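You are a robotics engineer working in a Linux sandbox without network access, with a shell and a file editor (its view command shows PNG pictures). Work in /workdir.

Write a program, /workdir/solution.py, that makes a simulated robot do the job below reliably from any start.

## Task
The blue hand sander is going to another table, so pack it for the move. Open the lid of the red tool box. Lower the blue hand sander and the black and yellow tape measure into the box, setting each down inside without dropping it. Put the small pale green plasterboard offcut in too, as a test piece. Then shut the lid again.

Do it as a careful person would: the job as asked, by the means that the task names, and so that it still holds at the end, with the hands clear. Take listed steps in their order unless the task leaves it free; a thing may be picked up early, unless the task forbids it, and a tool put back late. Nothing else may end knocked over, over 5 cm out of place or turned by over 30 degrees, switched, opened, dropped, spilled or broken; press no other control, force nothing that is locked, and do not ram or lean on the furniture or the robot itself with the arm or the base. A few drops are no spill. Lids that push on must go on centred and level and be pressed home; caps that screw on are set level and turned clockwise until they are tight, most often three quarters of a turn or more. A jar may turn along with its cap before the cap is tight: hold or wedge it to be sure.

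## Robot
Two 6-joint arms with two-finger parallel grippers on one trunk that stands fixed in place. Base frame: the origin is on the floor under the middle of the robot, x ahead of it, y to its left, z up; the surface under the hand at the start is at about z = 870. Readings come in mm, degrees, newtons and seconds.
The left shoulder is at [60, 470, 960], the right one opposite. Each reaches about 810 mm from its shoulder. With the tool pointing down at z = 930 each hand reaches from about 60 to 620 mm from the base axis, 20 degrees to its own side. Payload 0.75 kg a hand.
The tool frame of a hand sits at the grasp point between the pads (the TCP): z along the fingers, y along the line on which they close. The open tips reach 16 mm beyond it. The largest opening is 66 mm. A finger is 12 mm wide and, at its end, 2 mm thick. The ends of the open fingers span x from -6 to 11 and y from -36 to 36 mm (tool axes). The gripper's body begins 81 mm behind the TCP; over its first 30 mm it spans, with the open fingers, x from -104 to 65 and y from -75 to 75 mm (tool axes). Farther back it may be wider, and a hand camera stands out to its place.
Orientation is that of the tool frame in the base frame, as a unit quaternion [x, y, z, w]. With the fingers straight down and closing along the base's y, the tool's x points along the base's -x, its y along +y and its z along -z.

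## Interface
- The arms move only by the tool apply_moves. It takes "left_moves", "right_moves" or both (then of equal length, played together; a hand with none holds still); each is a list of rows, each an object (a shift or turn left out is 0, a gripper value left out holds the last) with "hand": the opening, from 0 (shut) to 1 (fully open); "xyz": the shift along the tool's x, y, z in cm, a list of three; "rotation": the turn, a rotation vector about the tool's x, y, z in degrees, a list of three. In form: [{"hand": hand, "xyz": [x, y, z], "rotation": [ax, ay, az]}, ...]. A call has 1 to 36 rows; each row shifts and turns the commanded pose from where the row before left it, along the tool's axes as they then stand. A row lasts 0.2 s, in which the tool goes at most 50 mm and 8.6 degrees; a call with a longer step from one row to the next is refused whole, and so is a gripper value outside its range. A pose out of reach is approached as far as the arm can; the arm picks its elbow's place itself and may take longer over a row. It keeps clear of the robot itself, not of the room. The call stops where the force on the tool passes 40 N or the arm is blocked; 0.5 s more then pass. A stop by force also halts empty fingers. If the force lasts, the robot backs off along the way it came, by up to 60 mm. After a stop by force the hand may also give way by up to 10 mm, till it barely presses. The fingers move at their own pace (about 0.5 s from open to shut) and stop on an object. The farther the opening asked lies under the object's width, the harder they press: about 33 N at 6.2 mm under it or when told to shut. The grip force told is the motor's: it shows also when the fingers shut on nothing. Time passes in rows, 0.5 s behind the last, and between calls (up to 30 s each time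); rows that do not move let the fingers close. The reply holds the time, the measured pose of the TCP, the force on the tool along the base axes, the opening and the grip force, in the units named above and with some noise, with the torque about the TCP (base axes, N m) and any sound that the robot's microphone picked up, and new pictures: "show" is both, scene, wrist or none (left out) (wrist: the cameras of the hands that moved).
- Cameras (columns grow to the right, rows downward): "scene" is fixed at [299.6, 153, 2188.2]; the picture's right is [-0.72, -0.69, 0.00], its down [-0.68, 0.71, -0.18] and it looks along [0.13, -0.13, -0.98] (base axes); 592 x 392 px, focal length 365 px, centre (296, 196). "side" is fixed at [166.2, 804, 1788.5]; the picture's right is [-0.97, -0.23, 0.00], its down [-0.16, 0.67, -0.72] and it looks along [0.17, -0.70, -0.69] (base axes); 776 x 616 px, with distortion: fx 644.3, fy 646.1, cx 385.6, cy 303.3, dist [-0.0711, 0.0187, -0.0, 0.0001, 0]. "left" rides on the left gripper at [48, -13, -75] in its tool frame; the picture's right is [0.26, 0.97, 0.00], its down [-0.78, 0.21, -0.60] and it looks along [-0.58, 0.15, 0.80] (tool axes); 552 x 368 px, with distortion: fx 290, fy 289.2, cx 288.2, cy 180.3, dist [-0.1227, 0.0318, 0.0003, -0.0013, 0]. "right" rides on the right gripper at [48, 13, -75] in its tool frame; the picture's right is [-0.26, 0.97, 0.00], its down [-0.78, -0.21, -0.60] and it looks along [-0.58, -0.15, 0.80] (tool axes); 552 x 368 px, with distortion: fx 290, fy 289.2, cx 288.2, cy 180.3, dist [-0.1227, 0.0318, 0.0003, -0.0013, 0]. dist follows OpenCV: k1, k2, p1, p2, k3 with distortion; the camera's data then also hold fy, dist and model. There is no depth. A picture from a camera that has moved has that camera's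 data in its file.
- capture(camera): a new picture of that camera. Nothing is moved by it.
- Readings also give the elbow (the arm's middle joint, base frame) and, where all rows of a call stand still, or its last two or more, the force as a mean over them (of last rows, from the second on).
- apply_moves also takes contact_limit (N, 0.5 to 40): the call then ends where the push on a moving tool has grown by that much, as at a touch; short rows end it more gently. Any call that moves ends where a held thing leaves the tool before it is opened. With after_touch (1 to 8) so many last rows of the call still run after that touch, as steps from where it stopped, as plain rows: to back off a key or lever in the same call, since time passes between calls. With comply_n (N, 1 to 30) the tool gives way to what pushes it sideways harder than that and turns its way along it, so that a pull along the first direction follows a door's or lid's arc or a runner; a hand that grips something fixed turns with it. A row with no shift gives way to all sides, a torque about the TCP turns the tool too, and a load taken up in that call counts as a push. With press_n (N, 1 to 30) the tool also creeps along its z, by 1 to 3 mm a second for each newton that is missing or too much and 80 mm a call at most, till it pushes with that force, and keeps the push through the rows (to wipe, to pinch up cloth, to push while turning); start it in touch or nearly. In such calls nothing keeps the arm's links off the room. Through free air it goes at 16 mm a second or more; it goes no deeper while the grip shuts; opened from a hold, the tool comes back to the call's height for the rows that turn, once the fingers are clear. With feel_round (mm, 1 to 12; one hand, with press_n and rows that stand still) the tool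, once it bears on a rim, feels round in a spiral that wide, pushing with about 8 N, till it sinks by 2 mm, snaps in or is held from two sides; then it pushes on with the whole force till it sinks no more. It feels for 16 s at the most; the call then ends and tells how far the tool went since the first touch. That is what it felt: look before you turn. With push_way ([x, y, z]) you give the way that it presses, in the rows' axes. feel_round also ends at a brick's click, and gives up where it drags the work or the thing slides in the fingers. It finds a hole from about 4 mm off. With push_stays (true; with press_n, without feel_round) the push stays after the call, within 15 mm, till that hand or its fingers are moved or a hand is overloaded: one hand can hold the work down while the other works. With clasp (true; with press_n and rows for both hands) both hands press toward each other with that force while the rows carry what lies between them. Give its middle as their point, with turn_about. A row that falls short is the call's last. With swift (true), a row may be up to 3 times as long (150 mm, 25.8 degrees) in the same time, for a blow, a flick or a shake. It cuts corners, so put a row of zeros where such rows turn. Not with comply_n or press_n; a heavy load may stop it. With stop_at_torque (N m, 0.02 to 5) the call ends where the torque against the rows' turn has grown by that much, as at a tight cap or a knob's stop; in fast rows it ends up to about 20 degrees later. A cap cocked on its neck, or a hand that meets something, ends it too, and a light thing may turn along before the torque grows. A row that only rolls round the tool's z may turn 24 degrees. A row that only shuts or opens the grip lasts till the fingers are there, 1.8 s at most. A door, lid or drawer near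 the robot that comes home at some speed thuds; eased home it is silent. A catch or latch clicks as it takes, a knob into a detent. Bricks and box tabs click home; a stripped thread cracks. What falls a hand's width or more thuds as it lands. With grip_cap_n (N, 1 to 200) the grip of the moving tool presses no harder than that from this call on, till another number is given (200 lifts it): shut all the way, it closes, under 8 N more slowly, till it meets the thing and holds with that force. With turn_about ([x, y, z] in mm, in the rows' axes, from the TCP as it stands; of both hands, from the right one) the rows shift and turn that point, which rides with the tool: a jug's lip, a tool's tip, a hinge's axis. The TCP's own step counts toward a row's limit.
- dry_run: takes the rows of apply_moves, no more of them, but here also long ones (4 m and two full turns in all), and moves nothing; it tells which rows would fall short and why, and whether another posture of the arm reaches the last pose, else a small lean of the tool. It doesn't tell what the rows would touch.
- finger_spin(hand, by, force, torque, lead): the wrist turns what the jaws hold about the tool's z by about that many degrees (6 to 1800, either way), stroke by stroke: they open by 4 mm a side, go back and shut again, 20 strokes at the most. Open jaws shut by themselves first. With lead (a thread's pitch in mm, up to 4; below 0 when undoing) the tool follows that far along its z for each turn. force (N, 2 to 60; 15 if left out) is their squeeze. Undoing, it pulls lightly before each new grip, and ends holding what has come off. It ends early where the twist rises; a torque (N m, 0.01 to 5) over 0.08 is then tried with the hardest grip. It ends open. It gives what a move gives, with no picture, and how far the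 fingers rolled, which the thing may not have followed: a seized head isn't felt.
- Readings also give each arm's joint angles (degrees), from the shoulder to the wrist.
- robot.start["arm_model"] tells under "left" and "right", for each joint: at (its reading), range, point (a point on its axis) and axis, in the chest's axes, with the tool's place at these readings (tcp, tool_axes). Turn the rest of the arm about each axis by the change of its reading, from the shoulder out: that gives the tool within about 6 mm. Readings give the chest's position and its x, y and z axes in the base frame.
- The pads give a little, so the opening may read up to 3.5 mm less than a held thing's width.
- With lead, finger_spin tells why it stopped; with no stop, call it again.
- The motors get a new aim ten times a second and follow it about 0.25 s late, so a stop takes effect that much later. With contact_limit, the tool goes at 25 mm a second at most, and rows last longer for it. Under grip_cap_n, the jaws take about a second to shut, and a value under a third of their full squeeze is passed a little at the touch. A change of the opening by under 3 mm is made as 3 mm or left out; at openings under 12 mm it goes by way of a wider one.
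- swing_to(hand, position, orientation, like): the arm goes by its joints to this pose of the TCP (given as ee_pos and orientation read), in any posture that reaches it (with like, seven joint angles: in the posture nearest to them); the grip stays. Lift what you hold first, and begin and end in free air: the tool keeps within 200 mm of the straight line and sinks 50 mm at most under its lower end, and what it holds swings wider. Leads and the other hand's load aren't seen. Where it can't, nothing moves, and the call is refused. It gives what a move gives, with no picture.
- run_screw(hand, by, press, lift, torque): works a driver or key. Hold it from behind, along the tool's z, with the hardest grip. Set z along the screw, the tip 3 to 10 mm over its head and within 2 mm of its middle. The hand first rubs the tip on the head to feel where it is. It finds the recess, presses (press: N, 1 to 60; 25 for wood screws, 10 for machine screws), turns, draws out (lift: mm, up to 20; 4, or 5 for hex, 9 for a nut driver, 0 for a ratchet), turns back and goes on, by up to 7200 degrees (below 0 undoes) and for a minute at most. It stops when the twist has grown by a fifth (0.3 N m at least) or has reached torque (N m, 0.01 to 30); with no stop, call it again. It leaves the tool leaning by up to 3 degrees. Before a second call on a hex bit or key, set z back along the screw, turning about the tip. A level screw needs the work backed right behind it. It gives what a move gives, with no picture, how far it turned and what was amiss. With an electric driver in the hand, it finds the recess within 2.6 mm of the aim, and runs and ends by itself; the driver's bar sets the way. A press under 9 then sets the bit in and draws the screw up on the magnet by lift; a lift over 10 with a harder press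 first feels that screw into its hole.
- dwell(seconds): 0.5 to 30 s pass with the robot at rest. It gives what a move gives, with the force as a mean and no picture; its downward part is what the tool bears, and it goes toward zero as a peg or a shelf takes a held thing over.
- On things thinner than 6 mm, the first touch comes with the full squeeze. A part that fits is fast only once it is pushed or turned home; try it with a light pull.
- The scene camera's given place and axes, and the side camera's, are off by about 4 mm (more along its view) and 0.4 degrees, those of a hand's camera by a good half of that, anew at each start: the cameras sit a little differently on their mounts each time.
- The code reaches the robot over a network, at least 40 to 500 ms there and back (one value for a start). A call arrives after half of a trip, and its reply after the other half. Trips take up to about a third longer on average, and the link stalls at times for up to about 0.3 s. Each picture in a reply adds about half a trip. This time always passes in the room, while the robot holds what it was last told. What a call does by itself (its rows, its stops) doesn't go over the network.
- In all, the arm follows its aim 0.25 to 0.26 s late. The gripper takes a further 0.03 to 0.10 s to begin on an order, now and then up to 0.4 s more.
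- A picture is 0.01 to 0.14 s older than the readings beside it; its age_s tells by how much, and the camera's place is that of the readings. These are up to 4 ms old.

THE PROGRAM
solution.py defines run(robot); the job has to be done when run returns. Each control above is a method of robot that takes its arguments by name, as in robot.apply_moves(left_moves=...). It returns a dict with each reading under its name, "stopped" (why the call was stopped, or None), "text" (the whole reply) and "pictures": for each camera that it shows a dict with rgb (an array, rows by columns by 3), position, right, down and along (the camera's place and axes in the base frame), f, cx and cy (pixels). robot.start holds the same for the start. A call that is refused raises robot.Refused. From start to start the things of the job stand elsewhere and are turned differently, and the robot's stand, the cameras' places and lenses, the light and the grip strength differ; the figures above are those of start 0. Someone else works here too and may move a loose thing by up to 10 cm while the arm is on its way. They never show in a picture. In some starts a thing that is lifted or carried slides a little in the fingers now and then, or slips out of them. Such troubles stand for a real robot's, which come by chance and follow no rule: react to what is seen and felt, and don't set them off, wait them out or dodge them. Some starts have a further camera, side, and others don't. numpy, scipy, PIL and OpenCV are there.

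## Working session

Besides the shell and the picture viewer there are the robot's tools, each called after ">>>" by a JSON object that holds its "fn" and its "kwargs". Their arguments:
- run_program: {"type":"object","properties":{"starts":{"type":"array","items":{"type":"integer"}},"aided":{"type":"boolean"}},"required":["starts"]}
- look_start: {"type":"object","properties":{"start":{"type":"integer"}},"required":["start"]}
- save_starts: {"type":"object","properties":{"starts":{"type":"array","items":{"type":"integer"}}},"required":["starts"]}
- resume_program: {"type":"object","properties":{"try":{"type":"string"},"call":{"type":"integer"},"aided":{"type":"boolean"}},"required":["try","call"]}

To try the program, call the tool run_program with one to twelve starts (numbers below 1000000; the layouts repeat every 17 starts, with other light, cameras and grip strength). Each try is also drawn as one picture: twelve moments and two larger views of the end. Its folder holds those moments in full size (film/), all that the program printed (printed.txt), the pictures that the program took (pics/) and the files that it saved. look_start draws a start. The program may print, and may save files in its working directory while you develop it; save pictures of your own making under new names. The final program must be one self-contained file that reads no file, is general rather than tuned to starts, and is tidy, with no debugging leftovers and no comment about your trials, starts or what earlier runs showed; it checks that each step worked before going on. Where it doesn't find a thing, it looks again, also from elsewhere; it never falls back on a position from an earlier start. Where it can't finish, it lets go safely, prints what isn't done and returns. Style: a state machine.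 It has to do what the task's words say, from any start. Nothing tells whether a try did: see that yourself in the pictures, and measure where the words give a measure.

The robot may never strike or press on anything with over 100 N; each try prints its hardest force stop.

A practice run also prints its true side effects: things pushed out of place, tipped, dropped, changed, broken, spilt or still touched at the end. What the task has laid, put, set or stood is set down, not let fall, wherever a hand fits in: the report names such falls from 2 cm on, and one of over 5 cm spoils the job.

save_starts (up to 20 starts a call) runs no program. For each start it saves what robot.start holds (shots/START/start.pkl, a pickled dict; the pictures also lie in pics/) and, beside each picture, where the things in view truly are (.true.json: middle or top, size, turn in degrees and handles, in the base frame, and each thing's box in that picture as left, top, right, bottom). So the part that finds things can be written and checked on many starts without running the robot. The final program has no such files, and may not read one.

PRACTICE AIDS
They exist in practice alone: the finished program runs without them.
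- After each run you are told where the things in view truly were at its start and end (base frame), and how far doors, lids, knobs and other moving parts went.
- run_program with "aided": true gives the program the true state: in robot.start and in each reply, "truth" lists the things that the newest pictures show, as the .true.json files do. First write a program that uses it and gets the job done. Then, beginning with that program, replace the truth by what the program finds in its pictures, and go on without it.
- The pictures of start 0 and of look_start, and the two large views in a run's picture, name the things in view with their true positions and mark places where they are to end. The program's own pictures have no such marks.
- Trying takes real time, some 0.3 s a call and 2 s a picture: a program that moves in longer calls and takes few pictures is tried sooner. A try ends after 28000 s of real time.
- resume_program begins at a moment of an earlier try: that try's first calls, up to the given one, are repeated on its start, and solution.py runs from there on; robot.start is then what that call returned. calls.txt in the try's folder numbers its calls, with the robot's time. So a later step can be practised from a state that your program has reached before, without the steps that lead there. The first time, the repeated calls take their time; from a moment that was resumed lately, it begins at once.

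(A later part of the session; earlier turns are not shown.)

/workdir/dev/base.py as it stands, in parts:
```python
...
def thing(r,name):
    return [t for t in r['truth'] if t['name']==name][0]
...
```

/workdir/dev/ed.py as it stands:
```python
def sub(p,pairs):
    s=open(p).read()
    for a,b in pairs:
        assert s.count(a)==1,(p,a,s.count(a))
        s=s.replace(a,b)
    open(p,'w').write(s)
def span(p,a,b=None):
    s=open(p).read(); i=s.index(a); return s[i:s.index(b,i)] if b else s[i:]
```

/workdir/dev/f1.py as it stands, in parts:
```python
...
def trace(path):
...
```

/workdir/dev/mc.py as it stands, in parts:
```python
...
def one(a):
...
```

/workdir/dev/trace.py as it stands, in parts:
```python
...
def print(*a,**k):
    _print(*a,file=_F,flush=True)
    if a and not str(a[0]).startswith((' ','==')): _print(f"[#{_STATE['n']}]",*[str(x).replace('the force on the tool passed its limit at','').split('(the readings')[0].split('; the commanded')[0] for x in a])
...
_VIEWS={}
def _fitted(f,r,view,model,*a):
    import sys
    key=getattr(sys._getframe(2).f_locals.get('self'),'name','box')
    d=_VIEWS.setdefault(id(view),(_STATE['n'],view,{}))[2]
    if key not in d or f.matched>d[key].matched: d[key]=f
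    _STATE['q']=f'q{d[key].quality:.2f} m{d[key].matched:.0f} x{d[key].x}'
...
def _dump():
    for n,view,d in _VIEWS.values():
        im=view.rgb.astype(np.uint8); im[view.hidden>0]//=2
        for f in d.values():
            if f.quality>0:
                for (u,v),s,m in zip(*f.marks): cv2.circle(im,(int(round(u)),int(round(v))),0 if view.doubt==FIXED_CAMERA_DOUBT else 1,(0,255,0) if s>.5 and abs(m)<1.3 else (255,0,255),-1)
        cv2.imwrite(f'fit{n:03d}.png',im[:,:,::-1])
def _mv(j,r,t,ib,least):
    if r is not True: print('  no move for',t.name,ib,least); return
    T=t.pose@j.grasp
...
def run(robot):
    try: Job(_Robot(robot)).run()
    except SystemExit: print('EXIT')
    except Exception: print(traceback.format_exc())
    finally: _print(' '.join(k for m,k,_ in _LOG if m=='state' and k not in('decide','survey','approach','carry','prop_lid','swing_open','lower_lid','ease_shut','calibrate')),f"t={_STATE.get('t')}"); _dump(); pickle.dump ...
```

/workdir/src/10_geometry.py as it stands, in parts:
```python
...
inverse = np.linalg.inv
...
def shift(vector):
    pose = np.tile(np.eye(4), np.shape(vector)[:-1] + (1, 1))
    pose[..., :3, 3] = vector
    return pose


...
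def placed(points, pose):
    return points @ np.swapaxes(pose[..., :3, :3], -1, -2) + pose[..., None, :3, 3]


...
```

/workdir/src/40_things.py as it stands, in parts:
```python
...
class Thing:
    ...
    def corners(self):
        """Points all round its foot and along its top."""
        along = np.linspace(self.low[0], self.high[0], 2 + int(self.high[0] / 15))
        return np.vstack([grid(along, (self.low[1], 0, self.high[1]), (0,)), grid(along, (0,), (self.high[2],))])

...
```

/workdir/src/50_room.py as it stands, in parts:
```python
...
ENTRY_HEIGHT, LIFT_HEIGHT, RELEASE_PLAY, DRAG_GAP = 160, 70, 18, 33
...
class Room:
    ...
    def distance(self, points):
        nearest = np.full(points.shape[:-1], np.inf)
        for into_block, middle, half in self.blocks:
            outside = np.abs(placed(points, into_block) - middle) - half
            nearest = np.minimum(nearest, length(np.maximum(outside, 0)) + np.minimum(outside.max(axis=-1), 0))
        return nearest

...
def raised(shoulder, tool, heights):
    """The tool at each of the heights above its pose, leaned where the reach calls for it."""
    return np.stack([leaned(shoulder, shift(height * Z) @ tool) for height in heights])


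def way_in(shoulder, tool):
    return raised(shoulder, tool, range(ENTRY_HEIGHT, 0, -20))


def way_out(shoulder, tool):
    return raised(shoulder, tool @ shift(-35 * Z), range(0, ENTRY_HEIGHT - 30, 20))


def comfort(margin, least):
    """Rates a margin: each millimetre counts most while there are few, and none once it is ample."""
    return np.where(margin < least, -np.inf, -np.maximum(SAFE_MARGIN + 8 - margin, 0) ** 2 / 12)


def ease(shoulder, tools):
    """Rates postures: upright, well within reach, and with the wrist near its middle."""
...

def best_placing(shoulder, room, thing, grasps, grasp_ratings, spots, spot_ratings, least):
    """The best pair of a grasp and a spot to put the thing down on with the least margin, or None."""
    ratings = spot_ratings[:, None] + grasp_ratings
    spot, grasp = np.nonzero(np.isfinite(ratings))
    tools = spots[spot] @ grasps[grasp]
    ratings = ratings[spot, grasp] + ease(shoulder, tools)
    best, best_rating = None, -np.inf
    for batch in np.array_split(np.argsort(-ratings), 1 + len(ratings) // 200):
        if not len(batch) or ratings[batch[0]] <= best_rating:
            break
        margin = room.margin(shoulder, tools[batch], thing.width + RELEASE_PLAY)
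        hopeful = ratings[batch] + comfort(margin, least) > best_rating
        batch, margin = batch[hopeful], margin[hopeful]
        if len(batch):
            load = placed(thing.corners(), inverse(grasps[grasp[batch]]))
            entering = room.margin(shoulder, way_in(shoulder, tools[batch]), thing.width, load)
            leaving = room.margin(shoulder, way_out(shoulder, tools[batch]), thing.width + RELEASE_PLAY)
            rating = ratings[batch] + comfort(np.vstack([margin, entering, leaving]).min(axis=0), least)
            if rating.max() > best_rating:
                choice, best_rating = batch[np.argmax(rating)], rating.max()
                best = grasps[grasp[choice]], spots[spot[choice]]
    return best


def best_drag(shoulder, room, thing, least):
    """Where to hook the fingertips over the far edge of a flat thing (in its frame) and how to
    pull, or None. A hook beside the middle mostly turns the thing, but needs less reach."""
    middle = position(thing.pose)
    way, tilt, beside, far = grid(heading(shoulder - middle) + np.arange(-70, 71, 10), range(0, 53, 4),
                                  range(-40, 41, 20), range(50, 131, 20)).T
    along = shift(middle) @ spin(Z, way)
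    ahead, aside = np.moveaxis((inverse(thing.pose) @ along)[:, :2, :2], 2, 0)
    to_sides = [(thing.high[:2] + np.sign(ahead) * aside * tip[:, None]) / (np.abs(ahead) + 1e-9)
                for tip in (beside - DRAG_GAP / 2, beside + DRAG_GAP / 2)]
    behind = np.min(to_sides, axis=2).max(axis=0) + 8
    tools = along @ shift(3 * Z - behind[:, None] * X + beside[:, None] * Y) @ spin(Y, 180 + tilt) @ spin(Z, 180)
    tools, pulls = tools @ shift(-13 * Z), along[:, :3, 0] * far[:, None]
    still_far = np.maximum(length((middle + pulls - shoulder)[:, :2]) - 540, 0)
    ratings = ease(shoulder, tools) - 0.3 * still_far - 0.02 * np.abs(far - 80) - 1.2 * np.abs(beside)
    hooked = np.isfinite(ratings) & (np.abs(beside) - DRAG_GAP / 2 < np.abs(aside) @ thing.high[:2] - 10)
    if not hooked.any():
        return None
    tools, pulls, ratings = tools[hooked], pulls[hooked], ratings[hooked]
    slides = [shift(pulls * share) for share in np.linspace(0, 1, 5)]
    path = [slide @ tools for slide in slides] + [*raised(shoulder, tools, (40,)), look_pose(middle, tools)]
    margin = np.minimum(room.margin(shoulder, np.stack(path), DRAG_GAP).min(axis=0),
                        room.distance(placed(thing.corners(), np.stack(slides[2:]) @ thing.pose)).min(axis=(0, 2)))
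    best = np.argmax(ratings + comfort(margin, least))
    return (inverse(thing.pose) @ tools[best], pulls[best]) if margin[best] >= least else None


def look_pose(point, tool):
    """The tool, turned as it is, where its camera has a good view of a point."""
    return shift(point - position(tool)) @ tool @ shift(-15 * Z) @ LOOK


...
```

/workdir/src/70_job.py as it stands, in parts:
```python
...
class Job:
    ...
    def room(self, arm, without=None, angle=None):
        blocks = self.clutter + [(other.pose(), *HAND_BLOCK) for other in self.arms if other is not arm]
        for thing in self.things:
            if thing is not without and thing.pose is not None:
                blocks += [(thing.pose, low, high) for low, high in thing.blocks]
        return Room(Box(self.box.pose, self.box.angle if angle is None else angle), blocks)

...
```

>>> {"fn": "run_program", "kwargs": {"starts": [151,152,153,154,155,156,157,158,159,160,161,162], "aided": true}}

```text
start 151: the program ran to its end; ended at 346 s after 193 calls; force stops 0; side effects: none; picture: runs/037_start151/film.png
truly, at the start (base frame, mm): fitter's tool box lid middle [379.0, 0.0, 1037.0], turned to -0.0 degrees (shut 0.0, open 105.0); hand sander middle [466.0, 328.0, 911.0], turned 75.0 degrees; fitter's tool box middle [380.0, 0.0, 931.0], turned -101.0 degrees; tape measure middle [357.0, -301.0, 903.0], turned -163.0 degrees; plasterboard offcut middle [592.0, -334.0, 880.0], turned -178.0 degrees; steel pipe middle [527.0, 522.0, 902.0], turned -90.0 degrees
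truly, at the end (base frame, mm): fitter's tool box lid middle [389.0, 5.0, 1037.0], turned to -0.0 degrees (shut 0.0, open 105.0); hand sander middle [381.0, 101.0, 915.0], turned 81.0 degrees; fitter's tool box middle [390.0, 5.0, 931.0], turned -99.0 degrees; tape measure middle [427.0, -36.0, 907.0], turned -146.0 degrees; plasterboard offcut middle [364.0, -104.0, 880.0], turned -145.0 degrees; steel pipe middle [527.0, 522.0, 902.0], turned -90.0 degrees
truly, parts that move: fitter's tool box lid turns from 0 (shut) to 105 (open) degrees: -0 at the start, -0 to 105 on the way, -0 at the end
[#193] the sander, the tape measure and the offcut are in the box, and its lid is shut
raise_lid pick set_down pick set_down pick set_down take_open_lid finish t=345.2

start 152: the program ran to its end; ended at 349 s after 209 calls; force stops 0; side effects: none; picture: runs/037_start152/film.png
truly, at the start (base frame, mm): fitter's tool box lid middle [464.0, -73.0, 1037.0], turned to -0.0 degrees (shut 0.0, open 105.0); hand sander middle [503.0, 276.0, 911.0], turned 17.0 degrees; fitter's tool box middle [465.0, -73.0, 931.0], turned -88.0 degrees; tape measure middle [391.0, -465.0, 903.0], turned 0.0 degrees; plasterboard offcut middle [719.0, -457.0, 880.0], turned -62.0 degrees; steel pipe middle [577.0, 422.0, 902.0], turned -90.0 degrees
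truly, at the end (base frame, mm): fitter's tool box lid middle [473.0, -73.0, 1037.0], turned to -0.0 degrees (shut 0.0, open 105.0); hand sander middle [435.0, 14.0, 915.0], turned -89.0 degrees; fitter's tool box middle [474.0, -73.0, 931.0], turned -89.0 degrees; tape measure middle [514.0, -98.0, 907.0], turned 46.0 degrees; plasterboard offcut middle [463.0, -190.0, 880.0], turned -119.0 degrees; steel pipe middle [577.0, 422.0, 902.0], turned -90.0 degrees
truly, parts that move: fitter's tool box lid turns from 0 (shut) to 105 (open) degrees: -0 at the start, -0 to 105 on the way, -0 at the end
[#209] the sander, the tape measure and the offcut are in the box, and its lid is shut
drag raise_lid pick set_down pick set_down pick set_down take_open_lid finish t=348.5

start 153: the program ran to its end; ended at 426 s after 244 calls; force stops 0; side effects: none; picture: runs/037_start153/film.png
truly, at the start (base frame, mm): fitter's tool box lid middle [464.0, -23.0, 1037.0], turned to -0.0 degrees (shut 0.0, open 105.0); hand sander middle [462.0, 330.0, 911.0], turned -107.0 degrees; fitter's tool box middle [465.0, -23.0, 931.0], turned -109.0 degrees; tape measure middle [443.0, -432.0, 903.0], turned -113.0 degrees; plasterboard offcut middle [655.0, -442.0, 880.0], turned -29.0 degrees; steel pipe middle [577.0, 522.0, 902.0], turned -90.0 degrees
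truly, at the end (base frame, mm): fitter's tool box lid middle [467.0, -18.0, 1037.0], turned to -0.0 degrees (shut 0.0, open 105.0); hand sander middle [463.0, 74.0, 915.0], turned -108.0 degrees; fitter's tool box middle [468.0, -18.0, 931.0], turned -108.0 degrees; tape measure middle [499.0, -53.0, 907.0], turned -154.0 degrees; plasterboard offcut middle [426.0, -124.0, 880.0], turned 42.0 degrees; steel pipe middle [577.0, 522.0, 902.0], turned -90.0 degrees
truly, parts that move: fitter's tool box lid turns from 0 (shut) to 105 (open) degrees: -0 at the start, -0 to 105 on the way, -0 at the end
[#244] the sander, the tape measure and the offcut are in the box, and its lid is shut
pick set_down raise_lid pick set_down pick set_down pick set_down take_open_lid finish t=425.4

start 154: the program ran to its end; ended at 485 s after 233 calls; force stops 0; side effects: none; picture: runs/037_start154/film.png
truly, at the start (base frame, mm): fitter's tool box lid middle [448.0, 41.0, 1037.0], turned to -0.0 degrees (shut 0.0, open 105.0); hand sander middle [462.0, 420.0, 911.0], turned 142.0 degrees; fitter's tool box middle [449.0, 41.0, 931.0], turned -85.0 degrees; tape measure middle [538.0, -342.0, 903.0], turned 75.0 degrees; plasterboard offcut middle [643.0, -345.0, 880.0], turned -106.0 degrees; steel pipe middle [527.0, 572.0, 902.0], turned -90.0 degrees
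truly, at the end (base frame, mm): fitter's tool box lid middle [458.0, 45.0, 1037.0], turned to -0.0 degrees (shut 0.0, open 105.0); hand sander middle [415.0, 129.0, 915.0], turned 97.0 degrees; fitter's tool box middle [459.0, 45.0, 931.0], turned -83.0 degrees; tape measure middle [498.0, 16.0, 907.0], turned 66.0 degrees; plasterboard offcut middle [461.0, -73.0, 880.0], turned -129.0 degrees; steel pipe middle [527.0, 572.0, 902.0], turned -90.0 degrees
truly, parts that move: fitter's tool box lid turns from 0 (shut) to 105 (open) degrees: -0 at the start, -0 to 105 on the way, -0 at the end
[#233] the sander, the tape measure and the offcut are in the box, and its lid is shut
pick set_down raise_lid pick set_down pick set_down pick set_down take_open_lid finish t=483.5

start 155: the program ran to its end; ended at 387 s after 186 calls; force stops 0; side effects: none; picture: runs/037_start155/film.png
truly, at the start (base frame, mm): fitter's tool box lid middle [418.0, -46.0, 1037.0], turned to -0.0 degrees (shut 0.0, open 105.0); hand sander middle [390.0, 271.0, 911.0], turned 173.0 degrees; fitter's tool box middle [419.0, -46.0, 931.0], turned -91.0 degrees; tape measure middle [502.0, -336.0, 903.0], turned 57.0 degrees; plasterboard offcut middle [617.0, -373.0, 880.0], turned 143.0 degrees; steel pipe middle [527.0, 522.0, 902.0], turned -90.0 degrees
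truly, at the end (base frame, mm): fitter's tool box lid middle [426.0, -49.0, 1037.0], turned to -0.0 degrees (shut 0.0, open 105.0); hand sander middle [391.0, 43.0, 915.0], turned 89.0 degrees; fitter's tool box middle [427.0, -49.0, 931.0], turned -91.0 degrees; tape measure middle [460.0, -88.0, 907.0], turned 41.0 degrees; plasterboard offcut middle [408.0, -165.0, 880.0], turned 58.0 degrees; steel pipe middle [527.0, 522.0, 902.0], turned -90.0 degrees
truly, parts that move: fitter's tool box lid turns from 0 (shut) to 105 (open) degrees: -0 at the start, -0 to 105 on the way, -0 at the end
[#186] the sander, the tape measure and the offcut are in the box, and its lid is shut
raise_lid pick set_down pick set_down pick set_down take_open_lid finish t=386.0

start 156: the program ran to its end; ended at 442 s after 230 calls; force stops 0; side effects: none; picture: runs/037_start156/film.png
truly, at the start (base frame, mm): fitter's tool box lid middle [419.0, 10.0, 1037.0], turned to -0.0 degrees (shut 0.0, open 105.0); hand sander middle [449.0, 328.0, 911.0], turned -174.0 degrees; fitter's tool box middle [420.0, 10.0, 931.0], turned -82.0 degrees; tape measure middle [335.0, -369.0, 903.0], turned -72.0 degrees; plasterboard offcut middle [672.0, -339.0, 880.0], turned -68.0 degrees; steel pipe middle [527.0, 522.0, 902.0], turned -90.0 degrees
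truly, at the end (base frame, mm): fitter's tool box lid middle [430.0, 9.0, 1037.0], turned to -0.0 degrees (shut 0.0, open 105.0); hand sander middle [389.0, 97.0, 915.0], turned 99.0 degrees; fitter's tool box middle [431.0, 10.0, 931.0], turned -83.0 degrees; tape measure middle [471.0, -19.0, 907.0], turned 52.0 degrees; plasterboard offcut middle [429.0, -109.0, 880.0], turned 52.0 degrees; steel pipe middle [527.0, 522.0, 902.0], turned -90.0 degrees
truly, parts that move: fitter's tool box lid turns from 0 (shut) to 105 (open) degrees: -0 at the start, -0 to 105 on the way, -0 at the end
[#230] the sander, the tape measure and the offcut are in the box, and its lid is shut
drag raise_lid pick set_down pick set_down pick set_down take_open_lid finish t=441.5

start 157: the program ran to its end; ended at 421 s after 218 calls; force stops 0; side effects: none; picture: runs/037_start157/film.png
truly, at the start (base frame, mm): fitter's tool box lid middle [411.0, -89.0, 1037.0], turned to -0.0 degrees (shut 0.0, open 105.0); hand sander middle [391.0, 343.0, 911.0], turned -21.0 degrees; fitter's tool box middle [412.0, -89.0, 931.0], turned -87.0 degrees; tape measure middle [383.0, -456.0, 903.0], turned -154.0 degrees; plasterboard offcut middle [624.0, -307.0, 880.0], turned -107.0 degrees; steel pipe middle [527.0, 472.0, 902.0], turned -90.0 degrees
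truly, at the end (base frame, mm): fitter's tool box lid middle [423.0, -86.0, 1037.0], turned to -0.0 degrees (shut 0.0, open 105.0); hand sander middle [387.0, -16.0, 915.0], turned -87.0 degrees; fitter's tool box middle [424.0, -86.0, 931.0], turned -87.0 degrees; tape measure middle [464.0, -112.0, 907.0], turned -133.0 degrees; plasterboard offcut middle [418.0, -204.0, 880.0], turned -117.0 degrees; steel pipe middle [527.0, 472.0, 902.0], turned -90.0 degrees
truly, parts that move: fitter's tool box lid turns from 0 (shut) to 105 (open) degrees: -0 at the start, -0 to 105 on the way, -0 at the end
[#91] slid True q0.59 m62 x[ 5.5 -3.2  1.7 -0.7 -4.5  0.7]
[#218] the sander, the tape measure and the offcut are in the box, and its lid is shut
pick set_down raise_lid pick set_down pick set_down pick set_down take_open_lid finish t=419.8

start 158: the program ran to its end; ended at 456 s after 239 calls; force stops 0; side effects: none; picture: runs/037_start158/film.png
truly, at the start (base frame, mm): fitter's tool box lid middle [438.0, -90.0, 1037.0], turned to -0.0 degrees (shut 0.0, open 105.0); hand sander middle [417.0, 277.0, 911.0], turned 139.0 degrees; fitter's tool box middle [439.0, -90.0, 931.0], turned -79.0 degrees; tape measure middle [542.0, -366.0, 903.0], turned -41.0 degrees; plasterboard offcut middle [665.0, -301.0, 880.0], turned 2.0 degrees; steel pipe middle [527.0, 472.0, 902.0], turned -90.0 degrees
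truly, at the end (base frame, mm): fitter's tool box lid middle [443.0, -84.0, 1037.0], turned to -0.0 degrees (shut 0.0, open 105.0); hand sander middle [404.0, 0.0, 915.0], turned 101.0 degrees; fitter's tool box middle [444.0, -84.0, 931.0], turned -79.0 degrees; tape measure middle [488.0, -99.0, 907.0], turned -109.0 degrees; plasterboard offcut middle [460.0, -194.0, 880.0], turned 71.0 degrees; steel pipe middle [527.0, 472.0, 902.0], turned -90.0 degrees
truly, parts that move: fitter's tool box lid turns from 0 (shut) to 105 (open) degrees: -0 at the start, -0 to 105 on the way, -0 at the end
[#239] the sander, the tape measure and the offcut are in the box, and its lid is shut
drag drag raise_lid pick set_down pick set_down pick set_down take_open_lid finish t=455.4

start 159: the program ran to its end; ended at 436 s after 211 calls; force stops 0; side effects: none; picture: runs/037_start159/film.png
truly, at the start (base frame, mm): fitter's tool box lid middle [469.0, -70.0, 1037.0], turned to -0.0 degrees (shut 0.0, open 105.0); hand sander middle [442.0, 225.0, 911.0], turned -16.0 degrees; fitter's tool box middle [470.0, -70.0, 931.0], turned -90.0 degrees; tape measure middle [442.0, -454.0, 903.0], turned -83.0 degrees; plasterboard offcut middle [639.0, -328.0, 880.0], turned -7.0 degrees; steel pipe middle [527.0, 472.0, 902.0], turned -90.0 degrees
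truly, at the end (base frame, mm): fitter's tool box lid middle [477.0, -72.0, 1037.0], turned to -0.0 degrees (shut 0.0, open 105.0); hand sander middle [445.0, 17.0, 915.0], turned -90.0 degrees; fitter's tool box middle [478.0, -72.0, 931.0], turned -90.0 degrees; tape measure middle [520.0, -95.0, 907.0], turned 46.0 degrees; plasterboard offcut middle [464.0, -190.0, 880.0], turned 45.0 degrees; steel pipe middle [527.0, 472.0, 902.0], turned -90.0 degrees
truly, parts that move: fitter's tool box lid turns from 0 (shut) to 105 (open) degrees: -0 at the start, -0 to 105 on the way, -0 at the end
[#211] the sander, the tape measure and the offcut are in the box, and its lid is shut
drag raise_lid pick set_down pick set_down pick set_down take_open_lid finish t=435.3

start 160: the program ran to its end; ended at 426 s after 226 calls; force stops 0; side effects: none; picture: runs/037_start160/film.png
truly, at the start (base frame, mm): fitter's tool box lid middle [372.0, -100.0, 1037.0], turned to -0.0 degrees (shut 0.0, open 105.0); hand sander middle [359.0, 277.0, 911.0], turned 45.0 degrees; fitter's tool box middle [373.0, -100.0, 931.0], turned -89.0 degrees; tape measure middle [293.0, -348.0, 903.0], turned 26.0 degrees; plasterboard offcut middle [650.0, -468.0, 880.0], turned 27.0 degrees; steel pipe middle [477.0, 472.0, 902.0], turned -90.0 degrees
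truly, at the end (base frame, mm): fitter's tool box lid middle [374.0, -104.0, 1037.0], turned to -0.0 degrees (shut 0.0, open 105.0); hand sander middle [337.0, -17.0, 915.0], turned -91.0 degrees; fitter's tool box middle [375.0, -104.0, 931.0], turned -91.0 degrees; tape measure middle [411.0, -132.0, 907.0], turned 42.0 degrees; plasterboard offcut middle [386.0, -233.0, 880.0], turned -78.0 degrees; steel pipe middle [477.0, 472.0, 902.0], turned -90.0 degrees
truly, parts that move: fitter's tool box lid turns from 0 (shut) to 105 (open) degrees: -0 at the start, -0 to 105 on the way, -0 at the end
[#226] the sander, the tape measure and the offcut are in the box, and its lid is shut
raise_lid pick set_down pick set_down pick set_down pick set_down take_open_lid finish t=424.7

start 161: the program ran to its end; ended at 466 s after 237 calls; force stops 0; side effects: none; picture: runs/037_start161/film.png
truly, at the start (base frame, mm): fitter's tool box lid middle [401.0, -1.0, 1037.0], turned to -0.0 degrees (shut 0.0, open 105.0); hand sander middle [395.0, 401.0, 911.0], turned -62.0 degrees; fitter's tool box middle [402.0, -1.0, 931.0], turned -81.0 degrees; tape measure middle [493.0, -399.0, 903.0], turned -18.0 degrees; plasterboard offcut middle [654.0, -355.0, 880.0], turned -46.0 degrees; steel pipe middle [527.0, 572.0, 902.0], turned -90.0 degrees
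truly, at the end (base frame, mm): fitter's tool box lid middle [402.0, -1.0, 1037.0], turned to -0.0 degrees (shut 0.0, open 105.0); hand sander middle [351.0, 78.0, 915.0], turned -80.0 degrees; fitter's tool box middle [403.0, 0.0, 931.0], turned -80.0 degrees; tape measure middle [439.0, -21.0, 907.0], turned 54.0 degrees; steel pipe middle [527.0, 572.0, 902.0], turned -90.0 degrees
truly, parts that move: fitter's tool box lid turns from 0 (shut) to 105 (open) degrees: -0 at the start, -0 to 105 on the way, -0 at the end
[#237] the sander, the tape measure and the offcut are in the box, and its lid is shut
pick set_down raise_lid pick set_down pick set_down pick set_down take_open_lid finish t=465.0

start 162: the program did not end by itself; ended at 211 s after 126 calls; force stops 0; side effects: none; picture: runs/037_start162/film.png
truly, at the start (base frame, mm): fitter's tool box lid middle [370.0, -119.0, 1037.0], turned to -0.0 degrees (shut 0.0, open 105.0); hand sander middle [388.0, 211.0, 911.0], turned -172.0 degrees; fitter's tool box middle [371.0, -119.0, 931.0], turned -104.0 degrees; tape measure middle [326.0, -495.0, 903.0], turned -92.0 degrees; plasterboard offcut middle [598.0, -311.0, 880.0], turned 77.0 degrees; steel pipe middle [477.0, 472.0, 902.0], turned -90.0 degrees
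truly, at the end (base frame, mm): fitter's tool box lid middle [545.0, -165.0, 1087.0], turned to 105.0 degrees (shut 0.0, open 105.0); hand sander middle [368.0, -30.0, 915.0], turned -105.0 degrees; fitter's tool box middle [376.0, -121.0, 931.0], turned -105.0 degrees; tape measure middle [326.0, -495.0, 903.0], turned -92.0 degrees; plasterboard offcut middle [504.0, -493.0, 876.0], turned -91.0 degrees; steel pipe middle [477.0, 472.0, 902.0], turned -90.0 degrees
truly, parts that move: fitter's tool box lid turns from 0 (shut) to 105 (open) degrees: -0 at the start, -0 to 105 on the way, 105 at the end
```

```bash
cd /workdir && ls -la runs/037_start162 | head -30; tail -25 runs/037_start162/trace.txt; cat runs/037_start162/printed.txt; tail -5 runs/037_start162/calls.txt; free -m; cat /tmp/mc_mov.txt; ps aux --sort=-rss | head -8; dmesg 2>/dev/null | tail
```

```text
total 1592
drwxr-xr-x   4 agent agent    4096 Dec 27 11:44 .
drwxr-xr-x 203 agent agent    4096 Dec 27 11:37 ..
-rw-r--r--   1 agent agent    2769 Jan  1  1970 calls.txt
drwxr-xr-x   2 agent agent    4096 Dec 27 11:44 film
-rw-r--r--   1 agent agent 1510302 Jan  1  1970 film.png
drwxr-xr-x   2 agent agent    4096 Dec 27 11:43 pics
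-rw-r--r--   1 agent agent       0 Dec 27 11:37 printed.txt
-rw-r--r--   1 agent agent   78281 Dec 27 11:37 solution.py
-rw-r--r--   1 agent agent   13580 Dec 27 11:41 trace.txt
== set_down #107
   #108 t186 l set_down n3 p[ 367.  -15. 1076.] e[ 0.2  0.2 -4.1] r0.8 lag-6.3 g26.1 F[-7 10 -7]
   #109 t188 l set_down n4 p[ 366.  -15. 1042.] e[-0.3 -0.2  1.4] r0.4 lag-4.6 g26.1 F[-3  6 -2]
   #110 t189 l set_down n6 p[367. -16. 983.] e[ 0.3 -0.5  3.3] r0.6 lag-1.8 g26.1 F[ 4 -5  4]
   #111 t191 l land<set_down n4 p[368. -14. 954.] e[ 1.5  0.9 -0.5] r0.3 lag-2.0 g26.1 F[ 5 -5  6]
   #112 t192 l land<set_down n1 p[368. -15. 953.] e[1.1 0.6 1.7] r0.3 lag-1.9 g26.1 F[ 5 -5  6]
   #113 t193 l land<set_down n1 p[368. -15. 951.] e[1.4 0.6 2.9] r0.3 lag-2.3 g26.1 F[ 5 -6  6]
   #114 t194 l land<set_down n1 p[368. -15. 949.] e[1.3 0.6 3.7] r0.3 lag-2.6 g26.1 F[ 5 -7  6]
   #115 t194 l land<set_down n1 p[368. -15. 946.] e[1.1 0.5 3.8] r0.4 lag-3.1 g26.1 F[ 5 -6  6]
   #116 t195 l land<set_down n1 p[367. -15. 937.] e[ 1.   0.5 -1.8] r0.5 lag-9.0 g26.4 F[ 11 -14  11]
   #117 t196 l land<set_down n1 p[368. -15. 937.] e[ 1.2 -0.1  1.1] r0.4 lag-5.9 g26.1 F[ 14 -20  10]
   #118 t197 l land<set_down n1 p[368. -16. 937.] e[ 1.3 -0.3  3.9] r0.5 lag-2.4 g26.1 F[ 6 -7  8]
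   #119 t198 l land<set_down n1 p[368. -16. 937.] e[ 1.5 -0.5  6.8] r0.9 lag1.5 g26.1 F[ 14 -20  16]
   #120 t199 l relax<land n1 p[368. -16. 937.] e[-0.2  0.2  0.1] r0.0 lag-5.2 g26.1 F[-14  22  -6]
   #121 t200 l grip<set_down n2 p[368. -15. 937.] e[-0.2  0.4  0.2] r0.2 lag-5.1 g48.2 F[-15  21  -4]
   #122 t204 l set_down n16 p[ 368.   -9. 1087.] e[ 0.1 -1.2 -7.3] r1.0 lag-27.8 g48.2 F[ 3 -3 -4]
   #123 t205 l grip<set_down n2 p[ 368.  -10. 1088.] e[ 0.1 -1.3 -6.3] r0.9 lag-26.8 g66.0 F[-2  0 -8]
== survey #123
   #124 t211 l travel<park n23 p[ 301.  471. 1157.] e[ 1.3  1.4 -0.6] r0.4 lag-2.5 g66.0 F[12 -1  9]
  #125 box True [ 376. -116.  870.] -14.9 105.0 q0.71 m115 x[-0.2  0.1 -0.1  0.  -0.  -0.   0. ]
   hand sander True [364. -25. 875.] -104.9 True
   tape measure False [ 332. -496.  870.] 84.4 False
   plasterboard offcut True [ 504. -490.  870.] -91.2 False
   tape measure True [ 331. -496.  870.] 84.9 False
== decide #126
122 204.0 s apply_moves
123 205.3 s apply_moves
124 210.6 s apply_moves
125 210.8 s capture
126 211.2 s capture
               total        used        free      shared  buff/cache   available
Mem:            3984         529        3060          13         627        3455
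Swap:              0           0           0
USER       PID %CPU %MEM    VSZ   RSS TTY      STAT START   TIME COMMAND
root         1  0.8  0.3  67644 14940 ?        S<Ll 04:57   3:22 /process_api --firecracker-init --addr 0.0.0.0:2024 --max-ws-buffer-size 32768 --block-local-connections --log-vsock-port 5002 --control-vsock-port 5001 --listen-vsock-port 2024 --tcp-readiness-only --auth-required
agent    19112  0.0  0.1   7112  4228 ?        R    11:47   0:00 ps aux --sort=-rss
agent    19113  0.0  0.0   7696  3280 ?        S    11:47   0:00 head -8
```

```bash
cd /workdir/dev && pkill -f "mc.py"; sleep 1; pkill -f mc.py; cp -r ../src src_v3
cat > m1.py <<'EOF'
# peak memory of the planner's parts
from mc import *
import mc,tracemalloc,lib
peaks=collections.defaultdict(float); times=collections.defaultdict(float)
def watch(name):
    f=getattr(lib,name)
    def g(*a,**k):
        tracemalloc.reset_peak(); t=time.process_time(); r=f(*a,**k); times[name]+=time.process_time()-t
        peaks[name]=max(peaks[name],tracemalloc.get_traced_memory()[1]/1e6); return r
    setattr(lib,name,g); setattr(mc,name,g)
for n in 'rate_grasps spots_in_box spots_on_table best_placing best_drag free_way'.split(): watch(n)
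tracemalloc.start()
for s in eval(sys.argv[1]): r=one(('lay',s,0)); print(r[:4])
print({k:round(v) for k,v in peaks.items()},{k:round(v,1) for k,v in times.items()})
EOF
python3 m1.py '[0,3,5,9]'
```

```text
(0, 'ok', np.float64(16.175723213285792), ['open', 'Ps(80,18)', 'Pt(91,23)', 'Po(78,16)', 'shut'])
(3, 'ok', np.float64(18.375359051078135), ['drago90', 'open', 'Ps(34,18)', 'Pt(91,20)', 'Po(53,22)', 'shut'])
(5, 'ok', np.float64(13.271793574046342), ['drago50', 'drago130', 'open', 'Ps(103,18)', 'Pt(41,20)', 'Po(80,13)', 'shut'])
(9, 'ok', np.float64(18.1417099717504), ['stageo(38,74)', 'open', 'Ps(61,18)', 'Pt(81,22)', 'Po(89,22)', 'shut'])
{'spots_in_box': 26, 'rate_grasps': 9, 'best_placing': 499, 'free_way': 4, 'spots_on_table': 2, 'best_drag': 101} {'spots_in_box': 8.2, 'rate_grasps': 2.1, 'best_placing': 24.8, 'free_way': 17.6, 'spots_on_table': 0.1, 'best_drag': 3.4}
```

```bash
cd /workdir/dev && cat > /tmp/e.py <<'EOF'
import sys; sys.path.insert(0,'/workdir/dev')
from ed import sub,span
P='/workdir/src/50_room.py'
sub(P,[(span(P,'def best_placing','def best_drag'),'''def best_choice(ratings, least, *margins):
    """The index of the best choice that keeps the least margin, or None. Margins are costly, so
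    each function of them is asked only about batches of choices that can still win."""
    best, best_rating = None, -np.inf
    for batch in np.array_split(np.argsort(-ratings), 1 + len(ratings) // 200):
        rating = ratings[batch]
        for margin in margins:
            batch, rating = batch[rating > best_rating], rating[rating > best_rating]
            if len(batch):
                rating = np.minimum(rating, ratings[batch] + comfort(margin(batch), least))
        if len(batch) and rating.max() > best_rating:
            best, best_rating = batch[np.argmax(rating)], rating.max()
    return best


def best_placing(shoulder, room, thing, grasps, grasp_ratings, spots, spot_ratings, least):
    """The best pair of a grasp and a spot to put the thing down on, or None."""
    def pairs(choices):
        return grasps[choices // len(spots)], spots[choices % len(spots)]

    def margin_at_rest(choices):
        grasp, spot = pairs(choices)
        return room.margin(shoulder, spot @ grasp, thing.width + RELEASE_PLAY)

    def margin_on_ways(choices):
        grasp, spot = pairs(choices)
        load = placed(thing.corners(), inverse(grasp))
        entering = room.margin(shoulder, way_in(shoulder, spot @ grasp), thing.width, load)
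        leaving = room.margin(shoulder, way_out(shoulder, spot @ grasp), thing.width + RELEASE_PLAY)
        return np.vstack([entering, leaving]).min(axis=0)

    ratings = np.add.outer(grasp_ratings, spot_ratings)
    for row, grasp in zip(ratings, grasps):
        row[np.isfinite(row)] += ease(shoulder, spots[np.isfinite(row)] @ grasp)
    best = best_choice(ratings.ravel(), least, margin_at_rest, margin_on_ways)
    return None if best is None else pairs(best)


'''),
(span(P,'    hooked = np.isfinite(ratings)','def look_pose'),'''    hooked = np.abs(beside) - DRAG_GAP / 2 < np.abs(aside) @ thing.high[:2] - 10

    def margin(choices):
        tool, slides = tools[choices], shift(np.linspace(0, 1, 5)[:, None, None] * pulls[choices])
        path = np.stack([*slides @ tool, *raised(shoulder, tool, (40,)), look_pose(middle, tool)])
        return np.minimum(room.margin(shoulder, path, DRAG_GAP).min(axis=0),
                          room.distance(placed(thing.corners(), slides[2:] @ thing.pose)).min(axis=(0, 2)))

    best = best_choice(np.where(hooked, ratings, -np.inf), least, margin)
    return None if best is None else (inverse(thing.pose) @ tools[best], pulls[best])


''')])
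T='/workdir/dev/trace.py'
sub(T,[("    d=_VIEWS.setdefault(id(view)","    if id(view) not in _VIEWS: _dump()\n    d=_VIEWS.setdefault(id(view)"),
("        cv2.imwrite(f'fit{n:03d}.png',im[:,:,::-1])\n","        cv2.imwrite(f'fit{n:03d}.png',im[:,:,::-1])\n    _VIEWS.clear()\n"),
("finally: _print(' '.join(","finally: import resource; _print('rss',resource.getrusage(0).ru_maxrss//1000,' '.join(")])
EOF
python3 /tmp/e.py; python3 m1.py '[0,3,5,9]'; python3 /tmp/d.py
```

```text
(0, 'ok', np.float64(16.175723213285792), ['open', 'Ps(80,18)', 'Pt(91,23)', 'Po(78,16)', 'shut'])
(3, 'ok', np.float64(18.375359051078135), ['drago90', 'open', 'Ps(34,18)', 'Pt(91,20)', 'Po(53,22)', 'shut'])
(5, 'ok', np.float64(13.271793574046342), ['drago50', 'drago130', 'open', 'Ps(103,18)', 'Pt(41,20)', 'Po(80,13)', 'shut'])
(9, 'ok', np.float64(18.1417099717504), ['stageo(38,74)', 'open', 'Ps(61,18)', 'Pt(81,22)', 'Po(89,22)', 'shut'])
{'spots_in_box': 26, 'rate_grasps': 9, 'best_placing': 43, 'free_way': 4, 'spots_on_table': 2, 'best_drag': 11} {'spots_in_box': 8.1, 'rate_grasps': 2.1, 'best_placing': 25.7, 'free_way': 15.7, 'spots_on_table': 0.2, 'best_drag': 1.4}
approach 1.2812787 30.517658 126.704
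```

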